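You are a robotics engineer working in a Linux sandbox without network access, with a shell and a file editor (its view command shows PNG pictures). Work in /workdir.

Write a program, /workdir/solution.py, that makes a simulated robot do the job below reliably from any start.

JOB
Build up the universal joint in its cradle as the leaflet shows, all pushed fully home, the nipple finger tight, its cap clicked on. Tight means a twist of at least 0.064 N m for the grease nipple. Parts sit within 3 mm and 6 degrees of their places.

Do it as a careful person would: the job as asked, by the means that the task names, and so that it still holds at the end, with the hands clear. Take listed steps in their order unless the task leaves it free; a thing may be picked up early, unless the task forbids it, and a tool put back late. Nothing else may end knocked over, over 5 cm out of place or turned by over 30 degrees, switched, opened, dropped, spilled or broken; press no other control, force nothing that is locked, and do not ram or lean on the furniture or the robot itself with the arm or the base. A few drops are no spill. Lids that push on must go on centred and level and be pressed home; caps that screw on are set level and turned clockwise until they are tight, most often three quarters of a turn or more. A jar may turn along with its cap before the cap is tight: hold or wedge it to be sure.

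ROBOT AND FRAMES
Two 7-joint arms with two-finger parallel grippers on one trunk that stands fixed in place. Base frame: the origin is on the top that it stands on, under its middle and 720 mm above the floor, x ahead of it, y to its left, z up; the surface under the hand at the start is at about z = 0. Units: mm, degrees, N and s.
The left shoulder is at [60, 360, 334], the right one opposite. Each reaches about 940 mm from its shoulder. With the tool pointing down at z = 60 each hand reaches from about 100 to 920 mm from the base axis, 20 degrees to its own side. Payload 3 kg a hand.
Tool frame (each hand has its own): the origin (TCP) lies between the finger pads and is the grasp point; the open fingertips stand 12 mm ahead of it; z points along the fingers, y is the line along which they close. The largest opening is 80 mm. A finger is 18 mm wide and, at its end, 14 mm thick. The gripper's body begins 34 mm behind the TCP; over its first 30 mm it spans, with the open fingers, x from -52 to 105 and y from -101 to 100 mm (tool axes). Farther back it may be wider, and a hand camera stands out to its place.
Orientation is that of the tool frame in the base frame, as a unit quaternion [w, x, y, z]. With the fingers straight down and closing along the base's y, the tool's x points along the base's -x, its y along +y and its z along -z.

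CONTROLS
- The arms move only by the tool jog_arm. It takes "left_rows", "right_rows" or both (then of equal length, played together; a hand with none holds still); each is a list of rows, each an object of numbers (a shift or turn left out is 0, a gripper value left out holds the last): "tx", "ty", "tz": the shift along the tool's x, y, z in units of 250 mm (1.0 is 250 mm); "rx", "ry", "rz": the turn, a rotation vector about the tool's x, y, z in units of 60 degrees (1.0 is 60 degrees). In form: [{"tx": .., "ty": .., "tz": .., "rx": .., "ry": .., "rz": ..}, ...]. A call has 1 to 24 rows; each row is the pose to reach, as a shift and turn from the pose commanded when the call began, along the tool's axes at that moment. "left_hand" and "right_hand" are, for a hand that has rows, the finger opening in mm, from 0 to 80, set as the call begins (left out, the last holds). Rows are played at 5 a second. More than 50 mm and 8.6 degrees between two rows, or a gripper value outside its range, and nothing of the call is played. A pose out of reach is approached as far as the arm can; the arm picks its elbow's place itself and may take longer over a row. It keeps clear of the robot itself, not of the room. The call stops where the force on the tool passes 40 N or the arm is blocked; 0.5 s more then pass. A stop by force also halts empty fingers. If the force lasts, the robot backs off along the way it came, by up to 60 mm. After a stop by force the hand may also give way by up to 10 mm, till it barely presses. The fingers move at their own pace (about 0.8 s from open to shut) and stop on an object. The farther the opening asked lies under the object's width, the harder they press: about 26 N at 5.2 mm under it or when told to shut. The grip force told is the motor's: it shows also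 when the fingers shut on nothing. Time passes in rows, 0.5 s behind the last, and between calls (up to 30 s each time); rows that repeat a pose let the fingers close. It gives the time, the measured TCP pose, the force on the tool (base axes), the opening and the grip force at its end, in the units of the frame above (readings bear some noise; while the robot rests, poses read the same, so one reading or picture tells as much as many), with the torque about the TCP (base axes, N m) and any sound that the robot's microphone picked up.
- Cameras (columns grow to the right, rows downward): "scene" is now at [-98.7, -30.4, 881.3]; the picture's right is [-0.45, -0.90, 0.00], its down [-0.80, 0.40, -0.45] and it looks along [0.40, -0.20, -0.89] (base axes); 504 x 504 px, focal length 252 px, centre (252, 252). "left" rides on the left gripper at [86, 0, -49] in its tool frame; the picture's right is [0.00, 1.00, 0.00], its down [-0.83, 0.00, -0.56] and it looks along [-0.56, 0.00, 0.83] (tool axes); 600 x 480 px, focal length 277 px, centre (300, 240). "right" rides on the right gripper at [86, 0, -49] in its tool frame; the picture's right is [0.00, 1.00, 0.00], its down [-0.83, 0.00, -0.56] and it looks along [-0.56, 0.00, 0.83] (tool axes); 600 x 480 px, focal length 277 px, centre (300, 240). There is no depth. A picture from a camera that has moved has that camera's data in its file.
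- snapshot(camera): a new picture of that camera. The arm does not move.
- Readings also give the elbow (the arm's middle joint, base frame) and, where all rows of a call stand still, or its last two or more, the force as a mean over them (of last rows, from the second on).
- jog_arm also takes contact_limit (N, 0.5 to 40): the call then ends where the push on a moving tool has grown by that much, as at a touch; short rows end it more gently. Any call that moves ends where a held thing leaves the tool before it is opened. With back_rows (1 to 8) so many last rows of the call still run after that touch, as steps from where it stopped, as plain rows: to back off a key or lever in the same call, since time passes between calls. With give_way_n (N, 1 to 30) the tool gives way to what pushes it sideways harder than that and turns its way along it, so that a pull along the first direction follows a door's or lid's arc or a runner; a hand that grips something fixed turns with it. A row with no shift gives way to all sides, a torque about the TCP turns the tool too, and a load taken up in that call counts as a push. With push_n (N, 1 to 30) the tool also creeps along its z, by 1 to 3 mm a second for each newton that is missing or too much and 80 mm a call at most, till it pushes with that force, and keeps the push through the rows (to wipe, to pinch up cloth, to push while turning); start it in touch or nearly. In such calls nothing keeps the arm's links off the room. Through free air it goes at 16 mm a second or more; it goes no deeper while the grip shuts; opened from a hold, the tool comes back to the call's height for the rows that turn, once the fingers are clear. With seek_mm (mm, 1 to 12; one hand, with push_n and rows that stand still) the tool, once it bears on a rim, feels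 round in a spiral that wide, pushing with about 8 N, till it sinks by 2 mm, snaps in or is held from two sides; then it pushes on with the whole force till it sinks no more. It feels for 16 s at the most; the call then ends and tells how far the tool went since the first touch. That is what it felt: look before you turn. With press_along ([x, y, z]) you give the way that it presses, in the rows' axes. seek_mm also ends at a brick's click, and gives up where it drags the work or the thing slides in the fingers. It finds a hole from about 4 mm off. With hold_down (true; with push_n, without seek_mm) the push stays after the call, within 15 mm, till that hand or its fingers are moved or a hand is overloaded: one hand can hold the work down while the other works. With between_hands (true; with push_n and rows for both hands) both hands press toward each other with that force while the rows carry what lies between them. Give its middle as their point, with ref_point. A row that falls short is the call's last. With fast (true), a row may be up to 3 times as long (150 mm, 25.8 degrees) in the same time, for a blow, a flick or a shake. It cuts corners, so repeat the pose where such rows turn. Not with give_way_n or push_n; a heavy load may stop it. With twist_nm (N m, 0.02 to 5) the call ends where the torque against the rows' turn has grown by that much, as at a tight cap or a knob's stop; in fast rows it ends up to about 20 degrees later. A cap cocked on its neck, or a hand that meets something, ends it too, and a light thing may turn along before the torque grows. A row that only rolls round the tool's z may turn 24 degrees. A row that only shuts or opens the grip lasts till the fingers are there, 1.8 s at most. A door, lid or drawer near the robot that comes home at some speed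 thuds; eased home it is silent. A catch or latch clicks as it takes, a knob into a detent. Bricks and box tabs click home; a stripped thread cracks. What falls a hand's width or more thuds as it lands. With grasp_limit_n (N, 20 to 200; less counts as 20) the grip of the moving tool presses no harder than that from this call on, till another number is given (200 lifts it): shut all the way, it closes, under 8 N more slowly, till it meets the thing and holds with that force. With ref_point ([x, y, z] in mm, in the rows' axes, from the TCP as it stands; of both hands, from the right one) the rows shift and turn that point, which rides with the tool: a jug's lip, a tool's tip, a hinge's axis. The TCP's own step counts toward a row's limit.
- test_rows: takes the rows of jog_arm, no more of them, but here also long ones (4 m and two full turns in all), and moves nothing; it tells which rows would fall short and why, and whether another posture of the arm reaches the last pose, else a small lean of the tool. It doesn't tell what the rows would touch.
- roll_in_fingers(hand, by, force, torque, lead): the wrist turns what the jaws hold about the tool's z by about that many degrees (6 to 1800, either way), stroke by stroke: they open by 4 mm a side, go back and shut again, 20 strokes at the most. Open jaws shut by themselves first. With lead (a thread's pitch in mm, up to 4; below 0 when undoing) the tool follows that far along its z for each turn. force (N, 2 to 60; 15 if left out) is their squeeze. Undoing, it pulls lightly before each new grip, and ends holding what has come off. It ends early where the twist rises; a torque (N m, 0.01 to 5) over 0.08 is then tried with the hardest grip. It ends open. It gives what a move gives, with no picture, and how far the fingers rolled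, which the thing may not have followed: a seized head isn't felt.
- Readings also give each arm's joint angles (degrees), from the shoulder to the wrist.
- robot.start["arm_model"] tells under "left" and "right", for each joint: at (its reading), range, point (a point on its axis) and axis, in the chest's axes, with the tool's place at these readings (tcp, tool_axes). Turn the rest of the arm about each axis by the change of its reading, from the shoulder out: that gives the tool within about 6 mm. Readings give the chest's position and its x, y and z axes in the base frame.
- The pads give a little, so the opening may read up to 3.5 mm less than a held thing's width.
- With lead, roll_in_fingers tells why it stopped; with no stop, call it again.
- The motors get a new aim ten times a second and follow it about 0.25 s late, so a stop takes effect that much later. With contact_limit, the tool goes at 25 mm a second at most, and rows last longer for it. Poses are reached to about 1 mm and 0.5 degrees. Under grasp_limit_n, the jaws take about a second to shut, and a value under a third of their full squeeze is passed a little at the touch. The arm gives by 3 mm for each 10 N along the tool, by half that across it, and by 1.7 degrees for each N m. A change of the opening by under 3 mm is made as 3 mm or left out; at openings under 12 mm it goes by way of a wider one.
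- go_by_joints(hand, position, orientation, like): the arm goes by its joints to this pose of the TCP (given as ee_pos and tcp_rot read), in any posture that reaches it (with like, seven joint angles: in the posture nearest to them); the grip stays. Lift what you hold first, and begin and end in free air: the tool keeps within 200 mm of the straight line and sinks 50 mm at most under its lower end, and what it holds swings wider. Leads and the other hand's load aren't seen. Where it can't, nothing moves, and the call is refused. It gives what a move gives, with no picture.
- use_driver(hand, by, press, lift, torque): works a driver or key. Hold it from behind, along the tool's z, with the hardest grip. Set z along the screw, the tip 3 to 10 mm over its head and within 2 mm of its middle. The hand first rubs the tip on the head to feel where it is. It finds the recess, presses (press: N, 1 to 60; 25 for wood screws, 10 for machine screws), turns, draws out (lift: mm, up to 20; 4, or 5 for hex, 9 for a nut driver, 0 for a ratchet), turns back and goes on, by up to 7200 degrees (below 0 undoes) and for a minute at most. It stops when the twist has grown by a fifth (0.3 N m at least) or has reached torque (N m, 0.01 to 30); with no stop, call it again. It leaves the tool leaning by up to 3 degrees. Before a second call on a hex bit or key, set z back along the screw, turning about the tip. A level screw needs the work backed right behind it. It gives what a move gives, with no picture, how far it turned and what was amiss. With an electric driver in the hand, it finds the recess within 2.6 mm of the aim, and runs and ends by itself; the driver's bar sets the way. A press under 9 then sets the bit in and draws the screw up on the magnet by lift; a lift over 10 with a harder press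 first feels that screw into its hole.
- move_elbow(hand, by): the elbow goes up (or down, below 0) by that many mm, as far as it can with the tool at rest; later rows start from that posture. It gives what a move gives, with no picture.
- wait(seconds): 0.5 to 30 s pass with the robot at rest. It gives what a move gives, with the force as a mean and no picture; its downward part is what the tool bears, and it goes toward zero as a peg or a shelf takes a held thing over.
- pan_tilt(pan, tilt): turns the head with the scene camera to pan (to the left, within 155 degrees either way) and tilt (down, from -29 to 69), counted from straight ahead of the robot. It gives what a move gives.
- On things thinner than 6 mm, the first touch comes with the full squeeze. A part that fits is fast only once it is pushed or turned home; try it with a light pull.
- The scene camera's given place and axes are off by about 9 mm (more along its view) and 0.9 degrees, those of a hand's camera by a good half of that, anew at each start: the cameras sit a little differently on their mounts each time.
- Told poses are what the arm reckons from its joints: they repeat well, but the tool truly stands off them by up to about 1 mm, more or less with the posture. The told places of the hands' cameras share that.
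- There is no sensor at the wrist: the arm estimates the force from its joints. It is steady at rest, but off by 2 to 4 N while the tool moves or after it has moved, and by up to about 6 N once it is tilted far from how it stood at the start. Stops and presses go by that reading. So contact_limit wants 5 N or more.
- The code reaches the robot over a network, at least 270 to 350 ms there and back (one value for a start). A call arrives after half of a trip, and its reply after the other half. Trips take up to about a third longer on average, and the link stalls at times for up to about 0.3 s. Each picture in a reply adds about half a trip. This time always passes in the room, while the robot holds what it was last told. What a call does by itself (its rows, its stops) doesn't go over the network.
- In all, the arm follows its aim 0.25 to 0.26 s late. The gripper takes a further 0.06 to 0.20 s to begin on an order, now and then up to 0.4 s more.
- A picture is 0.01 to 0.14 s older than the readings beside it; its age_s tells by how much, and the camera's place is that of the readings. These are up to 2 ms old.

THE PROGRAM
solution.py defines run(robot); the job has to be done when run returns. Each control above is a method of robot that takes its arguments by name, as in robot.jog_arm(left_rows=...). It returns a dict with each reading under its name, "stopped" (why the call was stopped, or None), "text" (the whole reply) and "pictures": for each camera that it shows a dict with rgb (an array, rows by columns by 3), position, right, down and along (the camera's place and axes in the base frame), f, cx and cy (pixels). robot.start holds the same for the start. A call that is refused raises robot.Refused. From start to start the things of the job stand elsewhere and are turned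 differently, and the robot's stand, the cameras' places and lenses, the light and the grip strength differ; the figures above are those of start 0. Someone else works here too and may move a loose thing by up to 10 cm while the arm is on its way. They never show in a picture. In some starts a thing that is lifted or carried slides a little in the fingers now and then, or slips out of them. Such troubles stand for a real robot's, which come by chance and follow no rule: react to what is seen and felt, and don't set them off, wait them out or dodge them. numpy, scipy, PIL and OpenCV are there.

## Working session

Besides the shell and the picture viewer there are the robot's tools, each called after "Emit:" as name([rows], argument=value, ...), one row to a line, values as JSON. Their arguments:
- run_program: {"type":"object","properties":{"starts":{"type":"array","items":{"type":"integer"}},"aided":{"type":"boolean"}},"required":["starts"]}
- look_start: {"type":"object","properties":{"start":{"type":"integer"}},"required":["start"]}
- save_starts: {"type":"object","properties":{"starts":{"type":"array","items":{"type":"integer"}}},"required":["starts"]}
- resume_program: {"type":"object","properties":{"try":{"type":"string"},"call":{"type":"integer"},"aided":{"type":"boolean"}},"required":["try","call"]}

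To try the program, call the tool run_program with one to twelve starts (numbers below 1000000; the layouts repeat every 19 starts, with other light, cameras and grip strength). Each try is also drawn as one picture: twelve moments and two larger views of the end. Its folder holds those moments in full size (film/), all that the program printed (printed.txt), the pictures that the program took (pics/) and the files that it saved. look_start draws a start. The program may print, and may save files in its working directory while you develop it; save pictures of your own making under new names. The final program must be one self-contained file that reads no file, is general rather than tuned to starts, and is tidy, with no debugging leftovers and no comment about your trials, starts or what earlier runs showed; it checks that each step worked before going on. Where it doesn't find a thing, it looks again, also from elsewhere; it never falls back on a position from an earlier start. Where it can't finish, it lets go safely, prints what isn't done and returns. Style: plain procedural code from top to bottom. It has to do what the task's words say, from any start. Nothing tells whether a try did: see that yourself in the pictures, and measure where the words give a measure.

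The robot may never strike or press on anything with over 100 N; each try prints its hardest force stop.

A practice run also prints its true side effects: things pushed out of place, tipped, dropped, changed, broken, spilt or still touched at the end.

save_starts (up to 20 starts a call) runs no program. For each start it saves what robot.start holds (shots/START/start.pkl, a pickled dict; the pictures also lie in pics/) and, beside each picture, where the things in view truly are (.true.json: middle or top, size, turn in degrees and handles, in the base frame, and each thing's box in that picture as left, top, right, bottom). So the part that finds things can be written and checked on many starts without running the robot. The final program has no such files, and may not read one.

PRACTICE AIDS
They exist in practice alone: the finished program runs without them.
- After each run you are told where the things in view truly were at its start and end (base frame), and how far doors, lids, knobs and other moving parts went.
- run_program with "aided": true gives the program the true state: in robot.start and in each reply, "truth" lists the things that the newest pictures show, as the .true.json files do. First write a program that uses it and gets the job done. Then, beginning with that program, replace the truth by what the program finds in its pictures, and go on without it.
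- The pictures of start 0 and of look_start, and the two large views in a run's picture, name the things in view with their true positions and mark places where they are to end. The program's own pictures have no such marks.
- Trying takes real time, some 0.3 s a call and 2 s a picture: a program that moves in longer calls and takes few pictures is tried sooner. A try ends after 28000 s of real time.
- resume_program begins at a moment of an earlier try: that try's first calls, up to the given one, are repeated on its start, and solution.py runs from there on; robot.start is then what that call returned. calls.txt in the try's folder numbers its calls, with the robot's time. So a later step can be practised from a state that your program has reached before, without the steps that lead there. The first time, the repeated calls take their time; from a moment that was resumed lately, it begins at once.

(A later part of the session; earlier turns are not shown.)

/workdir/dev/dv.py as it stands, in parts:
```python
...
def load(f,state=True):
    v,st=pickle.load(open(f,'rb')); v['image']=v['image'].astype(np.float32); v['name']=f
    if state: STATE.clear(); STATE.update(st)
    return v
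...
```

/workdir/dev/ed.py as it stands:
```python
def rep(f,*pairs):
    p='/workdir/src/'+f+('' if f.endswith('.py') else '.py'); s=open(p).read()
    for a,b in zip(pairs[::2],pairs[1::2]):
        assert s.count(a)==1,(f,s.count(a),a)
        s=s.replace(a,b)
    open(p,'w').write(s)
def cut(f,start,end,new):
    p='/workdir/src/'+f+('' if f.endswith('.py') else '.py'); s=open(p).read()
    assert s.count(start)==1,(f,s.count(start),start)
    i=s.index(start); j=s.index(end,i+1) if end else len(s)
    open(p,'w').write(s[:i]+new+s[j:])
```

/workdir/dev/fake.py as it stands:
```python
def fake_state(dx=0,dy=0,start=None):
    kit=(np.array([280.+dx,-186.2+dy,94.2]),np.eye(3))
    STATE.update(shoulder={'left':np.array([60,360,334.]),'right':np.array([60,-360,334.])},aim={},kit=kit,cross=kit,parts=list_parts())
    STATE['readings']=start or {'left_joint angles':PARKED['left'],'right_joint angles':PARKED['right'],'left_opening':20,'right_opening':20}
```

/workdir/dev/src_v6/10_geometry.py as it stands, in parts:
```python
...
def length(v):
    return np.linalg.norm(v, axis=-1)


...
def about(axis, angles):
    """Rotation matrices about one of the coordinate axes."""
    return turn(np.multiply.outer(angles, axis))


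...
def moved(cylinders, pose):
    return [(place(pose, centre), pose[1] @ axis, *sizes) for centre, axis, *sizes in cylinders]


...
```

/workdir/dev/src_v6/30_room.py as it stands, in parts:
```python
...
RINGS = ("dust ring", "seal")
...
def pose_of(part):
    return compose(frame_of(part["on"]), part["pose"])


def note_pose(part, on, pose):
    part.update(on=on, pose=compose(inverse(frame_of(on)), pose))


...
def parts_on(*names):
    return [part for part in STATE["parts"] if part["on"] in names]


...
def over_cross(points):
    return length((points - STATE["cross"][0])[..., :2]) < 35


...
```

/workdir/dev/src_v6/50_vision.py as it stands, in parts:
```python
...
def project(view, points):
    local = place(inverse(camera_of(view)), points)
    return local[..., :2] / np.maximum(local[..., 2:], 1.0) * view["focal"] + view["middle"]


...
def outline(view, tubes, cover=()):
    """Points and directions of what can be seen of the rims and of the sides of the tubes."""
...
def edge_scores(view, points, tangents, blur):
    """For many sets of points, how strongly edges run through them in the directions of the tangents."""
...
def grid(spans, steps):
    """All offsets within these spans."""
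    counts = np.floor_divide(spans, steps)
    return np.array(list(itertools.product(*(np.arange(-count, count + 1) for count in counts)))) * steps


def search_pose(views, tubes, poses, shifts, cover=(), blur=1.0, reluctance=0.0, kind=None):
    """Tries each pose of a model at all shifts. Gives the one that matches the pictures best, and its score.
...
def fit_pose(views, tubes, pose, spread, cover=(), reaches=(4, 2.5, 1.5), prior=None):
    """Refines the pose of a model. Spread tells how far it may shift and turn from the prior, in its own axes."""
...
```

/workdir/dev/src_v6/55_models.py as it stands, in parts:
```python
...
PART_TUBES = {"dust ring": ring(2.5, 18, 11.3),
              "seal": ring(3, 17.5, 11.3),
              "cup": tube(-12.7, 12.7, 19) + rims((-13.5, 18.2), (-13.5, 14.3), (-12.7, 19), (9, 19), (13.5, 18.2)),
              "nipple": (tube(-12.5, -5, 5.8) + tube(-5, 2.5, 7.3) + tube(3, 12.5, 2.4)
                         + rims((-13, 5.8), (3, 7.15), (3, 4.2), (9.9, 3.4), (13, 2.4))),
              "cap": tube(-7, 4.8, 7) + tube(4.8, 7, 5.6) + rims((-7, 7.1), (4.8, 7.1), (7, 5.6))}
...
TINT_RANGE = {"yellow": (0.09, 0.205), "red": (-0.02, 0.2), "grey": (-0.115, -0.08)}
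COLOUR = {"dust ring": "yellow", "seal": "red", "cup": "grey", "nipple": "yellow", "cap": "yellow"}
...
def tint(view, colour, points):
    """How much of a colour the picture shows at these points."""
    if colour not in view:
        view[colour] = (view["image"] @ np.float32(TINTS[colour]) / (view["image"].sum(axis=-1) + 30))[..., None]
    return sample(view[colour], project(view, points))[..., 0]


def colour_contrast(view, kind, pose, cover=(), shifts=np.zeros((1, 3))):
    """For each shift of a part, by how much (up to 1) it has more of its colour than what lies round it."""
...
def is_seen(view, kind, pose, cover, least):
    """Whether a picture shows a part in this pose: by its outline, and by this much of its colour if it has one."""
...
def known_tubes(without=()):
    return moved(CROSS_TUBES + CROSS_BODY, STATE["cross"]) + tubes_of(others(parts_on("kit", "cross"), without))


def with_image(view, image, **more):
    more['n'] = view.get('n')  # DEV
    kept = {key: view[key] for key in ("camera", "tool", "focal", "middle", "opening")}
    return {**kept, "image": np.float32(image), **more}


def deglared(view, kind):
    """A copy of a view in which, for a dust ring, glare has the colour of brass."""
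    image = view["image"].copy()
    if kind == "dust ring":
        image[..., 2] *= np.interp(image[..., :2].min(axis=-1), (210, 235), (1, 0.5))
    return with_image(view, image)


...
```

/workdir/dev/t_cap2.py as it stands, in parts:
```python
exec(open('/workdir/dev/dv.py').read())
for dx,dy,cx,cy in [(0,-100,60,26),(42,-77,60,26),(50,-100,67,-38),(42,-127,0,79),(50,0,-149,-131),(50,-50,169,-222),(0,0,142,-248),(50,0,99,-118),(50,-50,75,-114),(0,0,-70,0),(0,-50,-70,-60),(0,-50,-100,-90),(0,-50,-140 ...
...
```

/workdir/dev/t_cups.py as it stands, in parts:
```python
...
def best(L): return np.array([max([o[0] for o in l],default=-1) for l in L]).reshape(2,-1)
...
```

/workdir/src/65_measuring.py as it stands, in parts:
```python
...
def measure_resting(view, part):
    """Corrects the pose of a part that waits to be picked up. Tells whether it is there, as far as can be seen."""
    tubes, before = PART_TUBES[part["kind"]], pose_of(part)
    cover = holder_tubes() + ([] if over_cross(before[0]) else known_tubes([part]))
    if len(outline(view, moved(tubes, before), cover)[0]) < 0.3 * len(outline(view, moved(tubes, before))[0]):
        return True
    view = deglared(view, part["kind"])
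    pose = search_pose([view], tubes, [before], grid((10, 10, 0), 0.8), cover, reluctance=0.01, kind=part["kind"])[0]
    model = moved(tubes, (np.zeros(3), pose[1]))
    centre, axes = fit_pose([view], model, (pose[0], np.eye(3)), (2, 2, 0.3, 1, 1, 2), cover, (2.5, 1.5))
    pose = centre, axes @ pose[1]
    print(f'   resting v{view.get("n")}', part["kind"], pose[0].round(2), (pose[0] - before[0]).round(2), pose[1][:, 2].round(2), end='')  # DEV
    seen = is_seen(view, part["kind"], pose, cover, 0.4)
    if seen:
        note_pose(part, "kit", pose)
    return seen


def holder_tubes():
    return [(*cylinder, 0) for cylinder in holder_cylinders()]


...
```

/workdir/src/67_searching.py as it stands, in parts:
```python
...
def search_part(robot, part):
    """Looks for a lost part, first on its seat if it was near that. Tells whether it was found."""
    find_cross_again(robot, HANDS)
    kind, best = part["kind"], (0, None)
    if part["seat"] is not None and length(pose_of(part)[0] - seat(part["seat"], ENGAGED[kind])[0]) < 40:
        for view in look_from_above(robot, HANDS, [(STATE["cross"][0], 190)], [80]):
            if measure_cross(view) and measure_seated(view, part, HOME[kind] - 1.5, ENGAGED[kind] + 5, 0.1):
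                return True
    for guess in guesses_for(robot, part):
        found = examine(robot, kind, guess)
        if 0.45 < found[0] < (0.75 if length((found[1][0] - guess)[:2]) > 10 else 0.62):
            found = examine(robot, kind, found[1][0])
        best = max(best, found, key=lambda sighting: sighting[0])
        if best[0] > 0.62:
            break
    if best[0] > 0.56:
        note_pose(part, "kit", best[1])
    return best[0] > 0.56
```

View /workdir/m1.png

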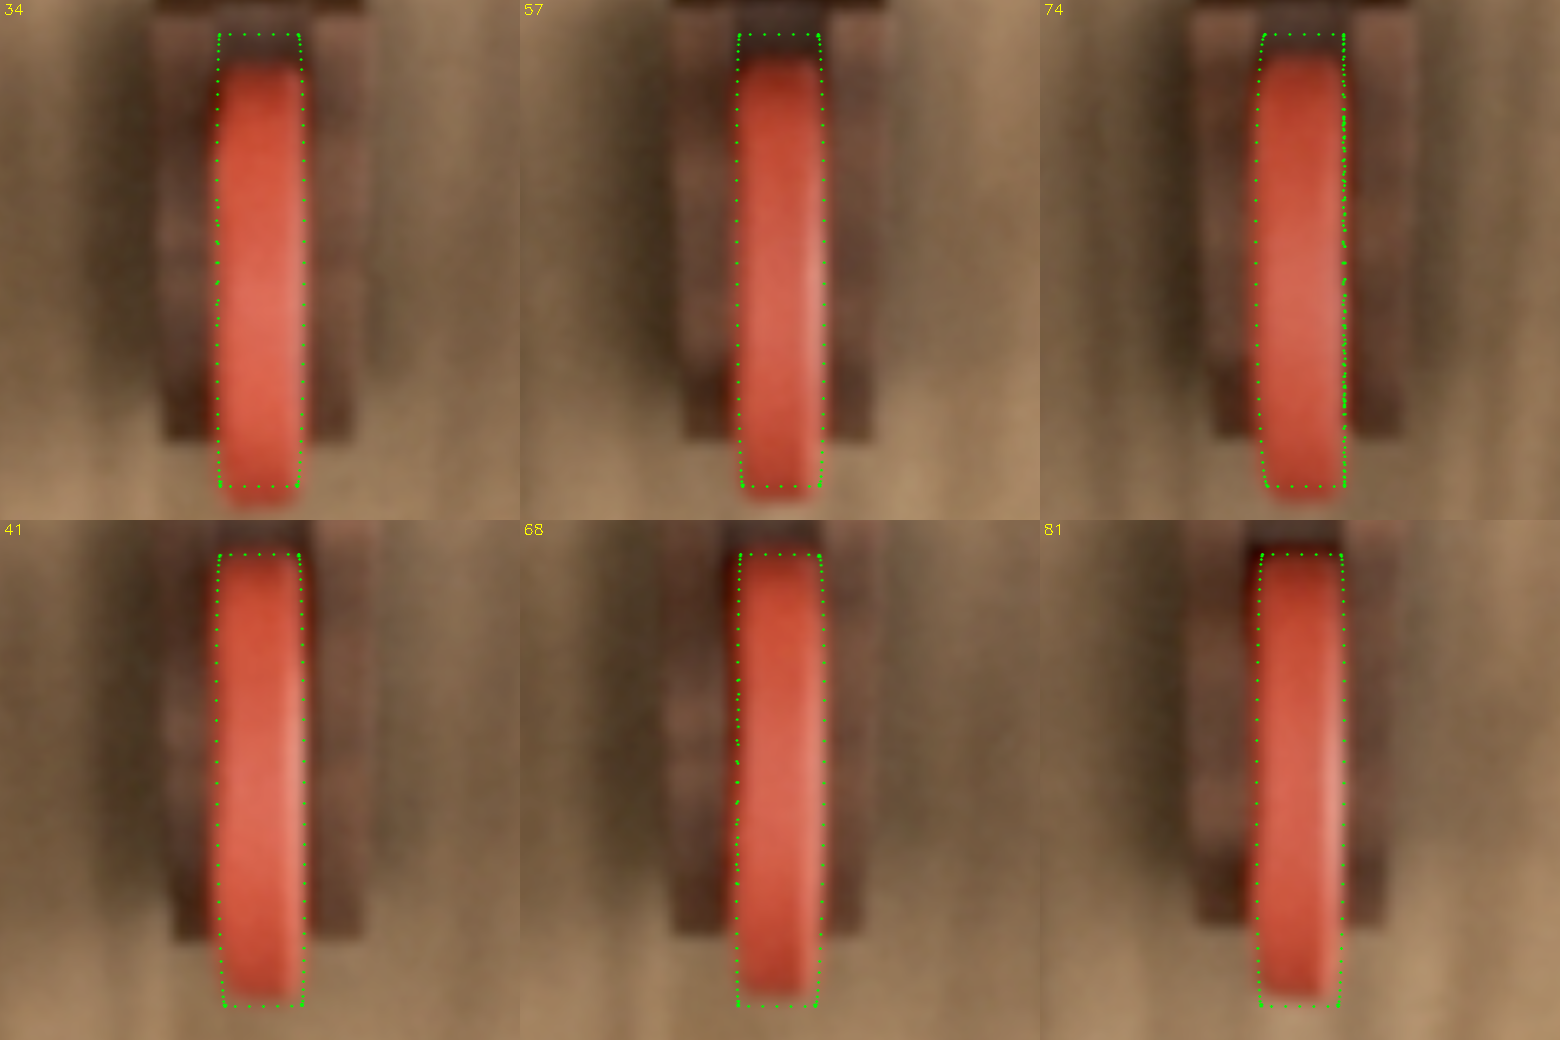

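```bash
cd /workdir; cat > dev/t.py <<'EOF'
exec(open('/workdir/dev/dv.py').read())
print=builtins.print
for n in (34,57,74):
    v=load(f'/workdir/runs/042_start3003/v{n:03d}.pkl')
    part=min(parts_on('kit'),key=lambda p: length(project(v,pose_of(p)[0])-[300,240])+1000*(p['kind']!='seal'))
    before=pose_of(part); cover=holder_tubes()+known_tubes([part]); tubes=PART_TUBES['seal']
    pose=search_pose([v], tubes, [before], grid((10, 10, 0), 0.8), cover, reluctance=0.01, kind='seal')[0]
    print(n,before[0],pose[0])
    sh=grid((0,4,0),0.5); P,T=outline(v,moved(tubes,pose),cover)
    print(len(P),(abs(T[:,0])>.9).sum())
    print(edge_scores(v,P+sh[:,None],T,1.0).round(2)); print(colour_contrast(v,'seal',pose,cover,sh).round(2))
EOF
python3 dev/t.py
```

```text
34 [370.098  -5.719  32.789] [370.898  -4.919  32.789]
86 10
[0.57 0.59 0.6  0.61 0.61 0.61 0.62 0.62 0.63 0.62 0.61 0.58 0.56 0.54 0.52 0.5  0.49]
[0.81 0.82 0.83 0.83 0.83 0.82 0.82 0.81 0.81 0.8  0.78 0.76 0.76 0.75 0.73 0.7  0.7 ]
57 [313.281  -6.662  32.969] [312.481  -5.862  32.969]
89 10
[0.54 0.55 0.55 0.54 0.54 0.54 0.55 0.56 0.57 0.58 0.59 0.58 0.56 0.54 0.5  0.47 0.45]
[0.75 0.75 0.77 0.79 0.81 0.81 0.8  0.8  0.8  0.8  0.79 0.77 0.75 0.75 0.74 0.73 0.71]
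74 [432.087  -6.704  33.075] [428.887  -5.904  33.075]
175 10
[0.71 0.72 0.73 0.73 0.74 0.74 0.75 0.75 0.75 0.76 0.76 0.75 0.73 0.71 0.69 0.67 0.65]
[0.75 0.76 0.78 0.8  0.81 0.81 0.8  0.79 0.79 0.78 0.76 0.74 0.74 0.72 0.71 0.69 0.68]
```

```bash
cd /workdir; cat > dev/t_rest.py <<'EOF'
exec(open('/workdir/dev/dv.py').read())
import re
real=builtins.print
def print(*a,**k): pass
cases=[]
for f in sorted(glob.glob('/workdir/runs/042_start*/log.txt')+glob.glob('/workdir/runs/038_start*/log.txt')):
    L=open(f,errors='ignore').read().split('\n')
    for i,l in enumerate(L):
        m=re.search(r'resting v(\d+) (seal|dust ring) \[([^]]*)\] \[([^]]*)\] \[([^]]*)\]',l)
        if not m or abs(float(m.group(5).split()[2]))>.2: continue
        held=None
        for k in L[i+1:i+22]:
            if 'resting' in k or 'slipped' in k: break
            h=re.search(r'held v(\d+) (seal|dust ring) \d+ \[([^]]*)\]',k)
            if h and (held is None or h.group(1)==held[0]): held=(h.group(1),np.array(h.group(3).split(),float))
        if held: cases.append((f[:-7]+'v%03d.pkl'%int(m.group(1)),m.group(2),np.array(m.group(3).split(),float),np.array(m.group(4).split(),float),held[1]))
if len(sys.argv)>1: exec(open(sys.argv[1]).read())
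res={'seal':[],'dust ring':[]}
for f,kind,pos,delta,held in cases:
    v=load(f); part=min(parts_on('kit'),key=lambda p: length(pose_of(p)[0]-(pos-delta)))
    ref=pos+v['tool'][1][:,0]*(held[0]+held[2]*.75)
    seen=measure_resting(v,part); new=pose_of(part)[0]
    e0,e1=(pos-ref)@v['tool'][1][:,0],(new-ref)@v['tool'][1][:,0]; side=(new-pos)@v['tool'][1][:,1]
    res[kind].append((e0,e1,side))
    if abs(e0)>1 or abs(e1)>1 or not seen or abs(side)>.6: real(f[14:],kind,'old',round(e0,2),'new',round(e1,2),'side',round(side,2),held,seen)
for k,r in res.items():
    r=np.array(r); real(k,len(r),'median',np.median(r,0).round(2),'mad',np.median(abs(r-np.median(r,0)),0).round(2),'>1:',(abs(r)>1).sum(0))
EOF
cat > dev/alt.py <<'EOF'
def tinted(view, kind):
    tint(view, COLOUR[kind], np.zeros(3))
    return with_image(view, np.repeat(np.interp(view[COLOUR[kind]], TINT_RANGE[COLOUR[kind]], (0, 100)), 3, axis=-1))

def measure_resting(view, part):
    tubes, before = PART_TUBES[part["kind"]], pose_of(part)
    cover = holder_tubes() + ([] if over_cross(before[0]) else known_tubes([part]))
    view = deglared(view, part["kind"])
    views = [view, tinted(view, part["kind"])]
    pose = search_pose(views, tubes, [before], grid((10, 10, 0), 0.8), cover, reluctance=0.01, kind=part["kind"])[0]
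    model = moved(tubes, (np.zeros(3), pose[1]))
    centre, axes = fit_pose(views, model, (pose[0], np.eye(3)), (2, 2, 0.3, 1, 1, 2), cover, (2.5, 1.5))
    pose = centre, axes @ pose[1]
    seen = is_seen(view, part["kind"], pose, cover, 0.4)
    note_pose(part, "kit", pose)
    return seen
EOF
time python3 dev/t_rest.py dev/alt.py
```

```text
038_start1048/v046.pkl seal old 0.38 new 0.55 side -0.69 [-0.23 -0.   -0.2 ] True
038_start1053/v021.pkl dust ring old 1.78 new -0.16 side -0.08 [ 0.07 -0.   -2.46] True
038_start2000/v040.pkl seal old 0.68 new 1.45 side -0.06 [-0.42  0.   -0.34] True
038_start2000/v046.pkl seal old 0.6 new 1.29 side -0.04 [-0.38  0.   -0.3 ] True
038_start21/v038.pkl seal old -1.28 new -1.05 side -0.27 [0.1  0.   1.57] True
038_start21/v044.pkl seal old -2.4 new -0.72 side -0.17 [1.6  0.   1.07] True
038_start23/v056.pkl seal old 0.48 new 1.04 side -0.13 [-0.32  0.   -0.22] True
038_start29/v021.pkl dust ring old -1.29 new -1.39 side 0.01 [-0.97 -0.    3.02] True
038_start29/v057.pkl seal old 1.32 new -0.15 side 0.02 [-1.21 -0.   -0.15] True
038_start33/v052.pkl seal old 1.67 new 0.0 side 0.03 [-1.42  0.   -0.33] True
042_start3003/v034.pkl seal old 2.17 new 0.19 side 0.1 [-1.5  -0.   -0.89] True
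042_start3003/v057.pkl seal old 1.86 new 0.62 side -0.07 [-1.31  0.   -0.74] True
042_start3003/v074.pkl seal old 1.16 new -0.24 side -0.01 [-1.76 -0.    0.8 ] True
042_start3004/v013.pkl dust ring old 1.08 new 1.39 side 0.02 [-1.72  0.    0.85] True
042_start3004/v044.pkl seal old 1.23 new 0.6 side -0.03 [-1.15  0.   -0.11] True
042_start3005/v048.pkl seal old 0.47 new 1.04 side -0.03 [-0.3   0.   -0.23] True
042_start3006/v038.pkl seal old 0.77 new 1.04 side -0.23 [-0.47  0.   -0.4 ] True
042_start3006/v050.pkl seal old 0.81 new 0.9 side -1.02 [-0.49  0.   -0.42] True
042_start3014/v034.pkl seal old 1.63 new 0.55 side -0.48 [-1.16 -0.   -0.63] True
042_start3014/v040.pkl seal old 0.51 new 1.01 side -0.27 [-0.32 -0.   -0.26] True
042_start3014/v046.pkl seal old 1.36 new 0.6 side -0.29 [-0.57  0.   -1.06] True
042_start3015/v015.pkl dust ring old 0.25 new 0.74 side -0.63 [-0.16  0.   -0.12] True
042_start3015/v021.pkl dust ring old 1.01 new 1.54 side -0.49 [-1.01 -0.   -0.  ] True
042_start3015/v046.pkl seal old 0.98 new 1.05 side -0.21 [-0.62  0.   -0.48] True
042_start3017/v034.pkl seal old 1.44 new 0.28 side 0.01 [-1.04 -0.   -0.53] True
042_start3017/v040.pkl seal old 1.31 new 1.68 side -0.14 [-1.2  -0.   -0.15] True
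seal 99 median [ 0.13  0.39 -0.04] mad [0.37 0.3  0.07] >1: [12  9  1]
dust ring 94 median [ 0.03  0.16 -0.05] mad [0.27 0.31 0.08] >1: [4 3 0]
real	0m48.667s
user	0m46.809s
sys	0m1.867s
```

```bash
cd /workdir; mk(){ cat > dev/alt$1.py <<EOF
def tinted(view, kind):
    tint(view, COLOUR[kind], np.zeros(3))
    return with_image(view, np.repeat($2, 3, axis=-1))

def measure_resting(view, part):
    kind=part["kind"]
    tubes, before = PART_TUBES[part["kind"]], pose_of(part)
    cover = holder_tubes() + ([] if over_cross(before[0]) else known_tubes([part]))
    view = deglared(view, part["kind"])
    tv = tinted(view, part["kind"])
    pose = search_pose($3, tubes, [before], grid((10, 10, 0), 0.8), cover, reluctance=0.01, kind=$6)[0]
    model = moved(tubes, (np.zeros(3), pose[1]))
    centre, axes = fit_pose($4, model, (pose[0], np.eye(3)), (2, 2, 0.3, 1, 1, 2), cover, $5)
    pose = centre, axes @ pose[1]
    seen = is_seen(view, part["kind"], pose, cover, 0.4)
    note_pose(part, "kit", pose)
    return seen
EOF
}
T='np.interp(view[COLOUR[kind]], TINT_RANGE[COLOUR[kind]], (0, 100))'
mk A "$T" "[view,tv]" "[view]" "(2.5,1.5)" kind
mk B "view[COLOUR[kind]]*400+100" "[view,tv]" "[view,tv]" "(4,2.5)" kind
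mk C "$T" "[view]" "[view]" "(6,4,2.5)" kind
mk D "view[COLOUR[kind]]*400+100" "[view]" "[tv]" "(6,4,2.5)" kind
for k in A B C D; do (python3 dev/t_rest.py dev/alt$k.py > /tmp/r$k.txt 2>&1 &) ; done; sleep 130; for k in A B C D; do echo $k; tail -2 /tmp/r$k.txt; done
```

```text
A
seal 99 median [ 0.13  0.31 -0.  ] mad [0.37 0.39 0.01] >1: [12 12  0]
dust ring 94 median [ 0.03  0.01 -0.  ] mad [0.27 0.26 0.  ] >1: [4 3 0]
B
seal 99 median [ 0.13  0.23 -0.01] mad [0.37 0.3  0.09] >1: [12  4  0]
dust ring 94 median [ 0.03  0.22 -0.06] mad [0.27 0.33 0.1 ] >1: [4 3 0]
C
seal 99 median [ 0.13 -0.15 -0.01] mad [0.37 0.28 0.03] >1: [12  4  0]
dust ring 94 median [ 0.03 -0.   -0.02] mad [0.27 0.29 0.03] >1: [4 3 0]
D
seal 99 median [ 0.13  0.35 -0.03] mad [0.37 0.25 0.46] >1: [12  2  4]
dust ring 94 median [ 0.03  0.47 -0.1 ] mad [0.27 0.33 0.24] >1: [ 4 14  2]
```

```bash
cd /workdir; cat /tmp/rC.txt; sed 's/(6,4,2.5)/(7,5,3.5)/' dev/altC.py > dev/altE.py; sed 's/(6,4,2.5)/(8,6,4,2.5)/' dev/altC.py > dev/altF.py; for k in E F; do (python3 dev/t_rest.py dev/alt$k.py > /tmp/r$k.txt 2>&1 &) ; done; sleep 62; for k in E F; do echo $k; awk '{for(i=1;i<=NF;i++) if($i=="new" && ($(i+1)>0.9||$(i+1)<-0.9)) print}' /tmp/r$k.txt; tail -2 /tmp/r$k.txt; done
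```

```text
038_start1053/v021.pkl dust ring old 1.78 new -0.17 side 0.02 [ 0.07 -0.   -2.46] True
038_start2001/v040.pkl seal old 0.46 new -1.13 side 0.05 [-0.3  -0.   -0.21] True
038_start21/v038.pkl seal old -1.28 new -1.26 side 0.14 [0.1  0.   1.57] True
038_start21/v044.pkl seal old -2.4 new -1.07 side 0.12 [1.6  0.   1.07] True
038_start29/v021.pkl dust ring old -1.29 new -1.39 side 0.02 [-0.97 -0.    3.02] True
038_start29/v057.pkl seal old 1.32 new -0.67 side -0.01 [-1.21 -0.   -0.15] True
038_start33/v052.pkl seal old 1.67 new -0.31 side -0.02 [-1.42  0.   -0.33] True
042_start3003/v034.pkl seal old 2.17 new 2.01 side 0.01 [-1.5  -0.   -0.89] True
042_start3003/v057.pkl seal old 1.86 new -0.38 side -0.3 [-1.31  0.   -0.74] True
042_start3003/v074.pkl seal old 1.16 new -0.68 side -0.01 [-1.76 -0.    0.8 ] True
042_start3004/v013.pkl dust ring old 1.08 new 1.28 side -0.02 [-1.72  0.    0.85] True
042_start3004/v044.pkl seal old 1.23 new 0.56 side 0.01 [-1.15  0.   -0.11] True
042_start3006/v044.pkl seal old 0.77 new 0.78 side 0.76 [-0.47  0.   -0.4 ] True
042_start3006/v050.pkl seal old 0.81 new 0.7 side 0.78 [-0.49  0.   -0.42] True
042_start3014/v027.pkl dust ring old 0.31 new 0.06 side 0.68 [-0.19  0.   -0.16] True
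042_start3014/v034.pkl seal old 1.63 new 0.23 side 0.18 [-1.16 -0.   -0.63] True
042_start3014/v046.pkl seal old 1.36 new -0.1 side -0.02 [-0.57  0.   -1.06] True
042_start3015/v021.pkl dust ring old 1.01 new 1.39 side -0.09 [-1.01 -0.   -0.  ] True
042_start3017/v034.pkl seal old 1.44 new -0.14 side 0.03 [-1.04 -0.   -0.53] True
042_start3017/v040.pkl seal old 1.31 new -0.5 side 0.33 [-1.2  -0.   -0.15] True
seal 99 median [ 0.13 -0.15 -0.01] mad [0.37 0.28 0.03] >1: [12  4  0]
dust ring 94 median [ 0.03 -0.   -0.02] mad [0.27 0.29 0.03] >1: [4 3 0]
E
038_start2001/v040.pkl seal old 0.46 new -1.14 side 0.07 [-0.3  -0.   -0.21] True
038_start21/v038.pkl seal old -1.28 new -1.27 side 0.17 [0.1  0.   1.57] True
038_start21/v044.pkl seal old -2.4 new -1.09 side 0.23 [1.6  0.   1.07] True
038_start29/v021.pkl dust ring old -1.29 new -1.39 side 0.02 [-0.97 -0.    3.02] True
042_start3004/v013.pkl dust ring old 1.08 new 1.35 side -0.04 [-1.72  0.    0.85] True
042_start3015/v021.pkl dust ring old 1.01 new 1.44 side -0.16 [-1.01 -0.   -0.  ] True
seal 99 median [ 0.13 -0.25 -0.01] mad [0.37 0.3  0.05] >1: [12  3  0]
dust ring 94 median [ 0.03 -0.   -0.04] mad [0.27 0.28 0.05] >1: [4 3 0]
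F
038_start2001/v040.pkl seal old 0.46 new -1.02 side 0.04 [-0.3  -0.   -0.21] True
038_start21/v038.pkl seal old -1.28 new -1.25 side 0.2 [0.1  0.   1.57] True
038_start21/v044.pkl seal old -2.4 new -1.09 side 0.23 [1.6  0.   1.07] True
038_start29/v021.pkl dust ring old -1.29 new -1.37 side 0.01 [-0.97 -0.    3.02] True
042_start3004/v013.pkl dust ring old 1.08 new 1.28 side -0.02 [-1.72  0.    0.85] True
042_start3015/v021.pkl dust ring old 1.01 new 1.46 side -0.21 [-1.01 -0.   -0.  ] True
seal 99 median [ 0.13 -0.2  -0.01] mad [0.37 0.3  0.05] >1: [12  3  1]
dust ring 94 median [ 0.03 -0.   -0.02] mad [0.27 0.29 0.03] >1: [4 3 1]
```

```bash
cd /workdir; sed 's/(6,4,2.5)/(7,5,2.5,1.5)/' dev/altC.py > dev/altE.py; sed 's/(6,4,2.5)/(7,5,3.5,2)/' dev/altC.py > dev/altF.py; for k in E F; do (python3 dev/t_rest.py dev/alt$k.py > /tmp/r$k.txt 2>&1 &) ; done; sleep 66; for k in E F; do echo $k; awk '{for(i=1;i<=NF;i++) if(($i=="new" && ($(i+1)>0.9||$(i+1)<-0.9))||($i=="side" && ($(i+1)>0.6||$(i+1)<-0.6))) print}' /tmp/r$k.txt; tail -2 /tmp/r$k.txt; done
```

```text
E
038_start2001/v040.pkl seal old 0.46 new -1.11 side 0.04 [-0.3  -0.   -0.21] True
038_start21/v038.pkl seal old -1.28 new -1.24 side 0.15 [0.1  0.   1.57] True
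038_start21/v044.pkl seal old -2.4 new -1.07 side 0.17 [1.6  0.   1.07] True
038_start29/v021.pkl dust ring old -1.29 new -1.3 side -0.0 [-0.97 -0.    3.02] True
042_start3003/v027.pkl dust ring old -0.47 new -0.46 side -0.61 [-0.6   0.    1.43] True
042_start3004/v013.pkl dust ring old 1.08 new 1.19 side -0.0 [-1.72  0.    0.85] True
042_start3006/v031.pkl dust ring old 0.29 new 0.34 side 0.69 [-0.18  0.   -0.15] True
042_start3006/v044.pkl seal old 0.77 new 0.81 side 0.77 [-0.47  0.   -0.4 ] True
042_start3006/v050.pkl seal old 0.81 new 0.81 side 0.76 [-0.49  0.   -0.42] True
042_start3012/v068.pkl seal old -0.31 new -1.13 side -0.04 [0.2  0.   0.14] True
042_start3014/v015.pkl dust ring old 0.04 new 0.13 side 1.05 [-0.03  0.   -0.02] True
042_start3014/v027.pkl dust ring old 0.31 new 0.15 side 0.7 [-0.19  0.   -0.16] True
042_start3015/v021.pkl dust ring old 1.01 new 1.12 side -0.02 [-1.01 -0.   -0.  ] True
seal 99 median [ 0.13 -0.14 -0.  ] mad [0.37 0.29 0.03] >1: [12  4  0]
dust ring 94 median [ 0.03  0.01 -0.01] mad [0.27 0.26 0.02] >1: [4 3 1]
F
038_start2001/v040.pkl seal old 0.46 new -1.14 side 0.04 [-0.3  -0.   -0.21] True
038_start21/v038.pkl seal old -1.28 new -1.24 side 0.16 [0.1  0.   1.57] True
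038_start21/v044.pkl seal old -2.4 new -1.08 side 0.19 [1.6  0.   1.07] True
038_start29/v021.pkl dust ring old -1.29 new -1.38 side 0.01 [-0.97 -0.    3.02] True
042_start3004/v013.pkl dust ring old 1.08 new 1.26 side -0.01 [-1.72  0.    0.85] True
042_start3006/v031.pkl dust ring old 0.29 new 0.29 side 0.76 [-0.18  0.   -0.15] True
042_start3006/v044.pkl seal old 0.77 new 0.66 side 0.84 [-0.47  0.   -0.4 ] True
042_start3006/v050.pkl seal old 0.81 new 0.74 side 0.8 [-0.49  0.   -0.42] True
042_start3012/v068.pkl seal old -0.31 new -1.06 side -0.03 [0.2  0.   0.14] True
042_start3014/v015.pkl dust ring old 0.04 new 0.14 side 1.04 [-0.03  0.   -0.02] True
042_start3014/v027.pkl dust ring old 0.31 new 0.16 side 0.7 [-0.19  0.   -0.16] True
042_start3015/v021.pkl dust ring old 1.01 new 1.28 side -0.06 [-1.01 -0.   -0.  ] True
seal 99 median [ 0.13 -0.16 -0.  ] mad [0.37 0.3  0.04] >1: [12  4  0]
dust ring 94 median [ 0.03  0.01 -0.01] mad [0.27 0.28 0.03] >1: [4 3 1]
```

```bash
cd /workdir; cat > dev/e.py <<'EOF'
exec(open('/workdir/dev/ed.py').read())
rep('65_measuring','''    centre, axes = fit_pose([view], model, (pose[0], np.eye(3)), (2, 2, 0.3, 1, 1, 2), cover, (2.5, 1.5))
''','''    # The short ends of a seal that is seen edge-on count for little in the search, so they are sought farther off.
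    reaches = (7, 5, 3.5) if part["kind"] == "seal" else (2.5, 1.5)
    centre, axes = fit_pose([view], model, (pose[0], np.eye(3)), (2, 2, 0.3, 1, 1, 2), cover, reaches)
''')
rep('67_searching','''    if best[0] > 0.56:
        note_pose(part, "kit", best[1])
    return best[0] > 0.56
''','''    if best[0] <= 0.56:
        return False
    centre, axes = best[1]
    # A ring looks the same from both sides, so it is taken to face the way that it last did.
    if kind in RINGS and axes[:, 2] @ pose_of(part)[1][:, 2] < 0:
        axes = axes @ about(X, 180)
    note_pose(part, "kit", (centre, axes))
    return True
''')
EOF
python3 dev/e.py; for s in 3013 3012; do echo == $s; awk '/^STEP cap/{p=1} p' runs/042_start$s/log.txt | grep -av "goq\|cross v\|seated v.* cup" | sed 's/J \[[^]]*\]//' | cut -c1-200; done
```

```text
== 3013
STEP cap [0. 0. 1.] None None 911.7 calls 388
   begin left merit 0.96 at [ 250.  -180.3  297.8] z [ 0.28 -0.48 -0.83] x [ 0.41 -0.72  0.56]
   kit [ 281.59 -236.35   94.09] [-0.04  0.06 -0.02] []
   begin right merit 0.83 at [ 275.7 -363.7  110. ] z [-0.68  0.39 -0.62] x [-0.53  0.31  0.79]
   jog r 945.2 [276.2, -363.8, 109.4] e [0.5, -0.1, -0.6, 0.2] F [1.0, -2.1, 0.5] op 79.7 0.0    
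   jog r 948.2 [335.1, -452.5, 110.3] e [0.1, -0.6, 0.3, 0.2] F [-0.6, -1.9, -0.8] op 79.7 0.0    
   jog r 951.0 [414.7, -381.4, 109.8] e [0.2, -0.0, -0.2, 0.2] F [-0.2, -2.6, 2.4] op 79.7 0.1    
   examined [ 268. -324.   25.] [89, 90, 91] None []
   loose cap 0.86 [0.86, 0.86, 0.77] [ 265.6 -323.6   22.1] [0. 0. 1.] [0.73 0.73 0.77] [0.98 0.98 0.99]
STEP cap [0. 0. 1.] None kit 951.0 calls 405
   plan [0. 0. 1.] 13 -0.04 -0.04
   begin right merit -0.04 at [ 268.6 -328.8   31.8] z [-0.32  0.56 -0.77] x [-0.38  0.66  0.64]
   resting v92 cap [ 269.49 -323.5    22.09] [3.93 0.12 0.  ] [-0.  0.  1.]      support 0.17 contrast -0.00
STEP cap [0. 0. 1.] None None 960.5 calls 408
   begin right merit 0.97 at [ 341.1 -204.4  310.8] z [-0.48 -0.28 -0.83] x [-0.72 -0.41  0.56]
   kit [ 279.22 -237.14   94.1 ] [-0.04  0.07 -0.26] []
   begin right merit 0.57 at [ 270.7 -324.4  122.6] z [-0.66  0.02 -0.75] x [-0.6  -0.62  0.51]
   jog r 985.6 [270.7, -324.5, 122.4] e [0.0, -0.1, -0.2, 0.2] F [1.6, -2.5, 1.5] op 79.7 0.3    
   jog r 988.5 [326.3, -415.1, 122.8] e [0.2, 0.0, 0.2, 0.2] F [0.3, -0.3, -0.8] op 79.7 0.0    
   jog r 991.3 [408.7, -348.2, 122.9] e [0.1, -0.1, 0.3, 0.2] F [-0.2, -1.2, 0.2] op 79.7 0.0    
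   examined [ 263. -324.   25.] [94, 95, 96] None []
   loose cap 0.16 [0.16, 0.12, 0.12] [ 281.9 -317.7   25.9] [ 0.99 -0.02  0.16] [0.51 0.26 0.17] [0.01 0.01 0.01]
   begin right merit 0.97 at [ 323.4 -293.7  224.2] z [-0.48 -0.28 -0.83] x [-0.72 -0.41  0.56]
   jog r 1006.7 [323.4, -293.8, 224.5] e [-0.0, -0.1, 0.3, 0.2] F [-0.5, -0.2, -1.0] op 79.7 0.1    
   spotted v97 [(1.56, [337.0, -309.0, 22.0]), (1.56, [337.0, -309.0, 22.0]), (0.82, [341.0, -309.0, 22.0]), (-0.17, [272.0, -457.0, 22.0])]
   begin right merit 0.97 at [ 366.9 -241.   224.1] z [-0.56  0.   -0.83] x [-0.83  0.    0.56]
   jog r 1014.1 [367.1, -240.4, 224.0] e [0.2, 0.6, -0.1, 0.3] F [-0.4, -2.2, 0.3] op 79.7 0.1    
   spotted v98 [(1.56, [337.0, -309.0, 22.0]), (1.56, [337.0, -309.0, 22.0]), (0.53, [341.0, -309.0, 22.0]), (-0.24, [428.0, -490.0, 7.0])]
   begin right merit 0.96 at [367.7 -71.  223.9] z [-0.56  0.   -0.83] x [-0.83  0.    0.56]
   jog r 1021.6 [368.0, -70.7, 224.0] e [0.3, 0.3, 0.1, 0.1] F [0.9, -2.0, -0.1] op 79.7 0.0    
   spotted v99 [(-0.3, [189.0, -201.0, 22.0]), (-0.32, [321.0, -279.0, 22.0]), (-0.32, [331.0, -337.0, 22.0]), (-0.33, [177.0, -339.0, 22.0])]
   begin right merit 0.97 at [ 366.2 -411.   224.2] z [-0.56  0.   -0.83] x [-0.83  0.    0.56]
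   jog r 1031.1 [366.6, -410.4, 223.6] e [0.4, 0.6, -0.6, 0.1] F [0.3, 0.1, 0.4] op 79.7 0.2    
   spotted v100 [(1.52, [337.0, -309.0, 22.0]), (1.5, [337.0, -309.0, 22.0]), (0.71, [341.0, -309.0, 22.0]), (-0.34, [225.0, -369.0, 22.0])]
   begin right merit 0.98 at [ 335.9 -325.2  131. ] z [-0.48 -0.28 -0.83] x [-0.72 -0.41  0.56]
   jog r 1038.2 [335.9, -325.3, 130.9] e [0.0, -0.1, -0.1, 0.3] F [2.6, -1.0, 0.9] op 79.7 0.2    
   jog r 1041.1 [440.4, -344.7, 130.6] e [-0.0, -0.3, -0.4, 0.3] F [1.8, -0.9, -1.1] op 79.7 0.1    
   jog r 1044.0 [445.0, -238.4, 131.1] e [-0.6, -0.2, 0.1, 0.2] F [1.8, -1.1, -0.6] op 79.7 0.0    
   examined [ 337. -309.   22.] [101, 102, 103] None [('dust cap', [338.0, -310.0, 22.0], -54.0, 0)]
   loose cap 0.85 [0.85, 0.85, 0.69] [ 337.4 -309.8   22.1] [0. 0. 1.] [0.72 0.73 0.79] [0.96 0.98 0.92]
STEP cap [0. 0. 1.] None kit 1044.0 calls 451
   plan [0. 0. 1.] 92 0.94 0.94
   begin right merit 0.94 at [ 343.2 -311.4   31.8] z [-0.62  0.17 -0.77] x [-0.74  0.2   0.64]
   resting v104 cap [ 337.37 -309.64   22.1 ] [ 0.01  0.19 -0.  ] [-0. -0.  1.]      support 0.71 contrast 0.99
   jog r 1059.9 [343.4, -310.8, 31.7] e [0.2, 0.4, -0.1, 0.1] F [1.5, -2.7, 1.5] op 26.2 0.1    
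   jog r 1061.6 [343.5, -310.9, 31.8] e [0.3, 0.3, -0.0, 0.2] F [1.5, -2.7, 1.5] op 13.1 23.2    
   jog r 1063.7 [377.0, -320.6, 94.6] e [-0.3, 0.0, 0.7, 0.2] F [1.3, -1.0, -0.3] op 13.1 22.9    
STEP cap [0. 0. 1.] [0. 0. 1.] right 1063.7 calls 457
   begin right merit 0.72 at [ 285.2 -233.8  148.6] z [-0.62 -0.16 -0.77] x [-0.74 -0.19  0.64]
   held v105 cap [-0.49 -0.04  0.07] [-0.   0.5 -0. ]  0.71
   jog r 1072.5 [284.7, -234.4, 149.8] e [0.3, -0.4, 0.4, 0.2] F [3.0, -0.7, 0.3] op 13.1 23.4    
   jog r 1079.6 [285.1, -234.1, 136.7] e [0.3, -0.1, 6.2, 0.3] F [1.7, -1.5, 1.1] op 13.1 22.8   {'heard': 'snap'} stopped in row 21 (right hand): the force on the tool changed by as mu
   taken to 34.19 snap
   jog r 1082.5 [320.9, -225.1, 183.6] e [-1.0, -0.8, 0.5, 0.1] F [0.4, -0.5, -1.7] op 23.0 0.0    
   seated v107 cap [0. 0. 1.] 37.64 tilt 0.1      support 0.75 contrast 1.00
STEP cap [0. 0. 1.] [0. 0. 1.] cross 1082.5 calls 466
   begin left merit 0.88 at [ 278.9 -235.5  154.7] z [ 0. -0. -1.] x [0.5  0.86 0.  ]
   jog l 1101.9 [279.3, -235.2, 155.1] e [0.3, 0.7, -0.2, 0.2] F [-0.3, 1.3, 2.1] op 0.0 16.9    
   jog l 1106.5 [279.4, -235.9, 146.3] e [0.4, -0.0, 8.7, 0.2] F [-0.9, 0.6, 3.0] op 0.0 17.0    stopped in row 17 (left hand): the force on the tool changed by as muc
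   pushed to 34.68 [-0.9  0.6  3. ]
   jog l 1109.0 [278.1, -234.9, 210.6] e [-0.9, 1.0, 0.3, 0.2] F [-1.0, -0.4, 0.4] op 0.0 17.0    
   seated v109 cap [0. 0. 1.] 34.05 tilt 0.2      support 0.76 contrast 0.89
   begin right merit 0.98 at [ 332.8 -208.2  201.3] z [-0.48 -0.28 -0.83] x [-0.72 -0.41  0.56]
The universal joint is built up.
END 1131.2 calls 488
== 3012
STEP cap [0. 0. 1.] None None 1135.3 calls 446
   begin left merit 0.92 at [ 263.9 -231.9  302.7] z [ 0.56 -0.   -0.83] x [ 0.83 -0.    0.56]
   kit [ 330.44 -234.87   94.44] [-0.08  0.04  0.08] []
   begin right merit 0.59 at [ 434.6 -493.6  121.8] z [ 0.15 -0.09 -0.98] x [ 0.85 -0.49  0.17]
   jog r 1169.2 [434.6, -493.7, 121.9] e [0.0, -0.1, 0.1, 0.2] F [-0.3, -1.3, 0.8] op 79.8 0.1    
   jog r 1172.1 [539.1, -513.7, 121.8] e [0.1, -0.0, 0.0, 0.2] F [-0.7, -0.5, -0.6] op 79.8 0.0    
   jog r 1175.0 [545.2, -407.8, 121.9] e [0.2, -0.3, 0.1, 0.3] F [-0.7, -0.8, -0.8] op 79.8 0.0    
   examined [ 501. -457.   10.] [107, 108, 109] None []
   loose cap 0.87 [0.87, 0.87, 0.75] [ 499.  -457.9    7.4] [0. 0. 1.] [0.89 0.81 0.81] [0.99 0.91 0.87]
STEP cap [0. 0. 1.] None kit 1175.0 calls 464
   plan [0. 0. 1.] 9 1.02 1.02
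   begin right merit 1.02 at [ 505.  -457.9   17. ] z [-0.42  0.   -0.91] x [-0.91  0.    0.42]
   resting v110 cap [ 502.49 -461.59    7.44] [ 3.45 -3.69  0.  ] [ 0. -0.  1.]      support 0.33 contrast 0.00
STEP cap [0. 0. 1.] None None 1186.4 calls 469
   begin right merit 0.98 at [ 385.9 -203.2  300.8] z [-0.48 -0.28 -0.83] x [-0.72 -0.41  0.56]
   kit [ 328.96 -236.78   94.46] [-0.08  0.05  0.39] []
   begin right merit 0.52 at [ 430.3 -454.1  111.3] z [ 0.06 -0.45 -0.89] x [-0.89 -0.43  0.16]
   jog r 1205.4 [430.2, -454.4, 111.3] e [-0.1, -0.3, 0.0, 0.2] F [-0.7, -1.1, 0.3] op 79.8 0.0    
   jog r 1208.3 [534.3, -475.6, 111.7] e [-0.1, -0.2, 0.4, 0.2] F [-1.3, 0.1, 0.1] op 79.8 0.1    
   jog r 1211.2 [541.5, -369.5, 111.5] e [-0.2, -0.1, 0.2, 0.2] F [-1.3, -0.8, -0.7] op 79.8 0.1    
   examined [ 499. -459.   10.] [112, 113, 114] None []
   loose cap 0.19 [0.19, 0.13, 0.11] [ 491.  -442.9   19.9] [0.98 0.   0.18] [0.43 0.44 0.31] [ 0.   -0.01 -0.06]
   begin right merit 0.96 at [ 531.  -403.1  212.2] z [-0.28 -0.48 -0.83] x [-0.41 -0.72  0.56]
   jog r 1224.2 [531.1, -403.5, 212.0] e [0.1, -0.4, -0.2, 0.3] F [-1.0, -0.2, -0.5] op 79.8 0.1    
   spotted v115 [(-0.17, [305.0, -485.0, 22.0]), (-0.18, [305.0, -485.0, 22.0]), (-0.24, [293.0, -489.0, 7.0]), (-0.31, [243.0, -495.0, 22.0])]
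   begin right merit 0.96 at [ 381.2 -181.   212.1] z [-0.28 -0.48 -0.83] x [-0.41 -0.72  0.56]
   jog r 1231.2 [381.0, -181.1, 212.1] e [-0.2, -0.1, 0.0, 0.2] F [-0.2, -1.3, 0.6] op 79.8 0.0    
   spotted v116 [(-0.06, [358.0, -375.0, 22.0]), (-0.07, [481.0, -488.0, 7.0]), (-0.13, [348.0, -379.0, 22.0]), (-0.15, [356.0, -461.0, 22.0])]
   begin right merit 0.98 at [403.6 -34.6 211.9] z [-0.48 -0.28 -0.83] x [-0.72 -0.41  0.56]
   jog r 1237.5 [403.4, -35.1, 211.8] e [-0.2, -0.5, -0.1, 0.2] F [-0.9, -0.9, -0.5] op 79.8 0.0    
   spotted v117 [(-0.07, [358.0, -375.0, 22.0]), (-0.22, [418.0, -84.0, 22.0]), (-0.26, [231.0, -207.0, 22.0]), (-0.31, [231.0, -171.0, 22.0])]
   begin right merit 0.96 at [ 405.9 -374.6  212.3] z [-0.48 -0.28 -0.83] x [-0.72 -0.41  0.56]
   jog r 1246.6 [405.9, -374.2, 212.0] e [0.0, 0.4, -0.3, 0.3] F [-0.6, 0.1, -0.4] op 79.8 0.1    
   spotted v118 [(-0.16, [357.0, -471.0, 22.0]), (-0.19, [348.0, -383.0, 22.0]), (-0.21, [420.0, -402.0, 22.0]), (-0.23, [262.0, -381.0, 22.0])]
   begin right merit 0.98 at [ 378.3 -277.   207.8] z [-0.48 -0.28 -0.83] x [-0.72 -0.41  0.56]
   jog r 1253.8 [378.0, -277.3, 207.7] e [-0.3, -0.3, -0.1, 0.1] F [-1.3, -0.8, 0.8] op 79.8 0.1    
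   jog r 1256.7 [458.6, -207.5, 207.7] e [-0.3, 0.1, -0.1, 0.1] F [-0.8, -0.1, 0.1] op 79.8 0.1    
   jog r 1259.8 [379.4, -137.3, 207.9] e [0.0, -0.3, 0.1, 0.1] F [0.4, -0.9, 0.7] op 79.8 0.1    
   examined [ 330. -236.  111.] [119, 120, 121] None [('dust ring', [330.0, -202.0, 94.0], -1.0, 90), ('dust ring', [363.0, -236.0, 94.0], -91.0, 90), ('dust ring', [329.0, -269.0, 94.0], 179.0, 90), 
   loose cap 0.72 [0.69, 0.58, 0.72] [ 329.6 -236.7  122.6] [-0.1   0.28 -0.95] [0.87 0.75 0.71] [0.82 0.66 0.62]
   begin right merit 0.83 at [ 306.  -376.8  182.9] z [-0.68 -0.39 -0.62] x [-0.53 -0.31  0.79]
   jog r 1270.0 [306.1, -377.1, 182.9] e [0.1, -0.3, -0.0, 0.1] F [-0.5, -0.2, -0.7] op 79.8 0.0    
   spotted v122 [(-0.08, [293.0, -489.0, 7.0]), (-0.23, [305.0, -489.0, 7.0]), (-0.28, [296.0, -705.0, 7.0]), (-0.31, [188.0, -466.0, 7.0])]
   begin right merit 0.89 at [ 254.7 -205.6  212.2] z [-0.48 -0.28 -0.83] x [-0.72 -0.41  0.56]
   jog r 1276.4 [254.4, -205.8, 212.2] e [-0.3, -0.2, -0.0, 0.1] F [-0.1, -0.5, 0.1] op 79.8 0.0    
   spotted v123 [(-0.03, [271.0, -459.0, 22.0]), (-0.08, [241.0, -489.0, 7.0]), (-0.19, [293.0, -489.0, 7.0]), (-0.22, [210.0, -372.0, 7.0])]
   begin right merit 0.99 at [229.8  18.  211.9] z [-0.28 -0.48 -0.83] x [-0.41 -0.72  0.56]
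   jog r 1282.9 [229.9, 17.9, 212.1] e [0.1, -0.1, 0.2, 0.1] F [-0.6, -0.7, 0.1] op 79.8 0.1    
   spotted v124 [(-0.13, [239.0, -15.0, 22.0]), (-0.14, [223.0, 15.0, 7.0]), (-0.17, [244.0, -93.0, 22.0]), (-0.27, [285.0, -251.0, 22.0])]
   begin right merit 0.96 at [ 556.1 -403.6  212.2] z [-0.48 -0.28 -0.83] x [-0.72 -0.41  0.56]
   jog r 1290.9 [556.1, -403.9, 212.5] e [0.0, -0.3, 0.3, 0.3] F [-0.5, -0.1, -0.1] op 79.8 0.0    
   spotted v125 [(1.71, [537.0, -485.0, 7.0]), (1.61, [537.0, -487.0, 7.0]), (0.22, [566.0, -373.0, 7.0]), (0.22, [546.0, -373.0, 7.0])]
   begin right merit 0.97 at [ 554.7 -203.6  211.9] z [-0.48 -0.28 -0.83] x [-0.72 -0.41  0.56]
   jog r 1298.4 [555.1, -203.8, 211.6] e [0.4, -0.2, -0.3, 0.1] F [-0.6, 0.6, 0.4] op 79.8 0.1    
   spotted v126 [(1.61, [537.0, -483.0, 7.0]), (1.49, [537.0, -487.0, 7.0]), (0.31, [536.0, -351.0, 7.0]), (0.27, [560.0, -371.0, 7.0])]
   begin right merit 0.95 at [529.8  20.  211.7] z [-0.28 -0.48 -0.83] x [-0.41 -0.72  0.56]
   jog r 1304.5 [529.8, 20.2, 211.8] e [-0.0, 0.2, 0.1, 0.2] F [-0.9, -1.0, -0.2] op 79.8 0.0    
   spotted v127 [(-0.28, [357.0, 33.0, 7.0]), (-0.34, [235.0, 47.0, 7.0]), (-0.36, [188.0, -44.0, 7.0]), (-0.36, [188.0, -44.0, 7.0])]
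   begin right merit 0.22 at [ 418.9 -501.6   94.9] z [ 0.58 -0.31 -0.75] x [ 0.21 -0.84  0.51]
   jog r 1320.8 [419.4, -501.4, 94.7] e [0.5, 0.2, -0.2, 0.2] F [-0.6, -0.2, -0.4] op 79.8 0.0    
   jog r 1323.7 [524.0, -518.6, 94.3] e [0.1, -0.3, -0.6, 0.2] F [-1.7, -0.9, 0.0] op 79.8 0.0    
   jog r 1326.6 [526.1, -412.0, 94.6] e [-0.5, 0.1, -0.3, 0.2] F [-1.8, -1.2, -0.1] op 79.8 0.0    
   examined [ 537. -485.    7.] [128, 129, 130] None []
   loose cap 0.89 [0.89, 0.83, 0.74] [ 537.2 -486.7    7.5] [0. 0. 1.] [0.88 0.89 0.74] [0.68 0.94 1.  ]
STEP cap [0. 0. 1.] None kit 1326.6 calls 550
   plan [0. 0. 1.] 80 1.01 1.01
   begin right merit 0.98 at [ 535.6 -480.9   17. ] z [ 0.11 -0.41 -0.91] x [ 0.23 -0.88  0.42]
   resting v131 cap [ 536.62 -486.82    7.45] [-0.54 -0.12 -0.01] [ 0. -0.  1.]      support 0.78 contrast 1.00
   jog r 1345.0 [534.7, -480.9, 16.7] e [-0.4, 0.2, -0.3, 0.1] F [-0.8, -1.0, 0.3] op 26.7 0.1    
   jog r 1346.7 [534.7, -480.8, 16.7] e [-0.4, 0.3, -0.3, 0.1] F [-0.8, -1.1, 0.3] op 12.9 42.0    
   jog r 1348.8 [529.2, -458.8, 86.7] e [-0.2, 0.1, -0.2, 0.1] F [-1.1, -0.8, -0.3] op 12.9 42.6    
STEP cap [0. 0. 1.] [0. 0. 1.] right 1348.8 calls 558
   begin right merit 0.77 at [ 336.1 -234.   150.4] z [-0.41 -0.1  -0.91] x [-0.88 -0.22  0.42]
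   held v132 cap [-0.48 -0.07  0.36] [-0.   0.1 -0. ]  0.83
   jog r 1357.6 [335.7, -234.5, 151.0] e [0.2, -0.1, 0.0, 0.2] F [-1.2, 0.7, 0.5] op 12.9 42.1    
   jog r 1364.6 [335.6, -234.2, 136.8] e [0.5, -0.1, 5.0, 0.2] F [-0.8, 0.3, 1.2] op 12.9 42.1   {'heard': 'snap'} stopped in row 22 (right hand): the force on the tool changed by as mu
   taken to 32.97 snap
   jog r 1367.5 [359.3, -227.6, 191.2] e [-0.7, 0.3, -0.1, 0.1] F [-1.3, -0.3, -0.5] op 23.9 0.0    
   seated v134 cap [0. 0. 1.] 34.24 tilt 0.4      support 0.71 contrast 0.99
   begin right merit 0.96 at [ 329.2 -179.1  190.9] z [-0.   -0.56 -0.83] x [-0.   -0.83  0.56]
The universal joint is built up.
END 1379.7 calls 572
```

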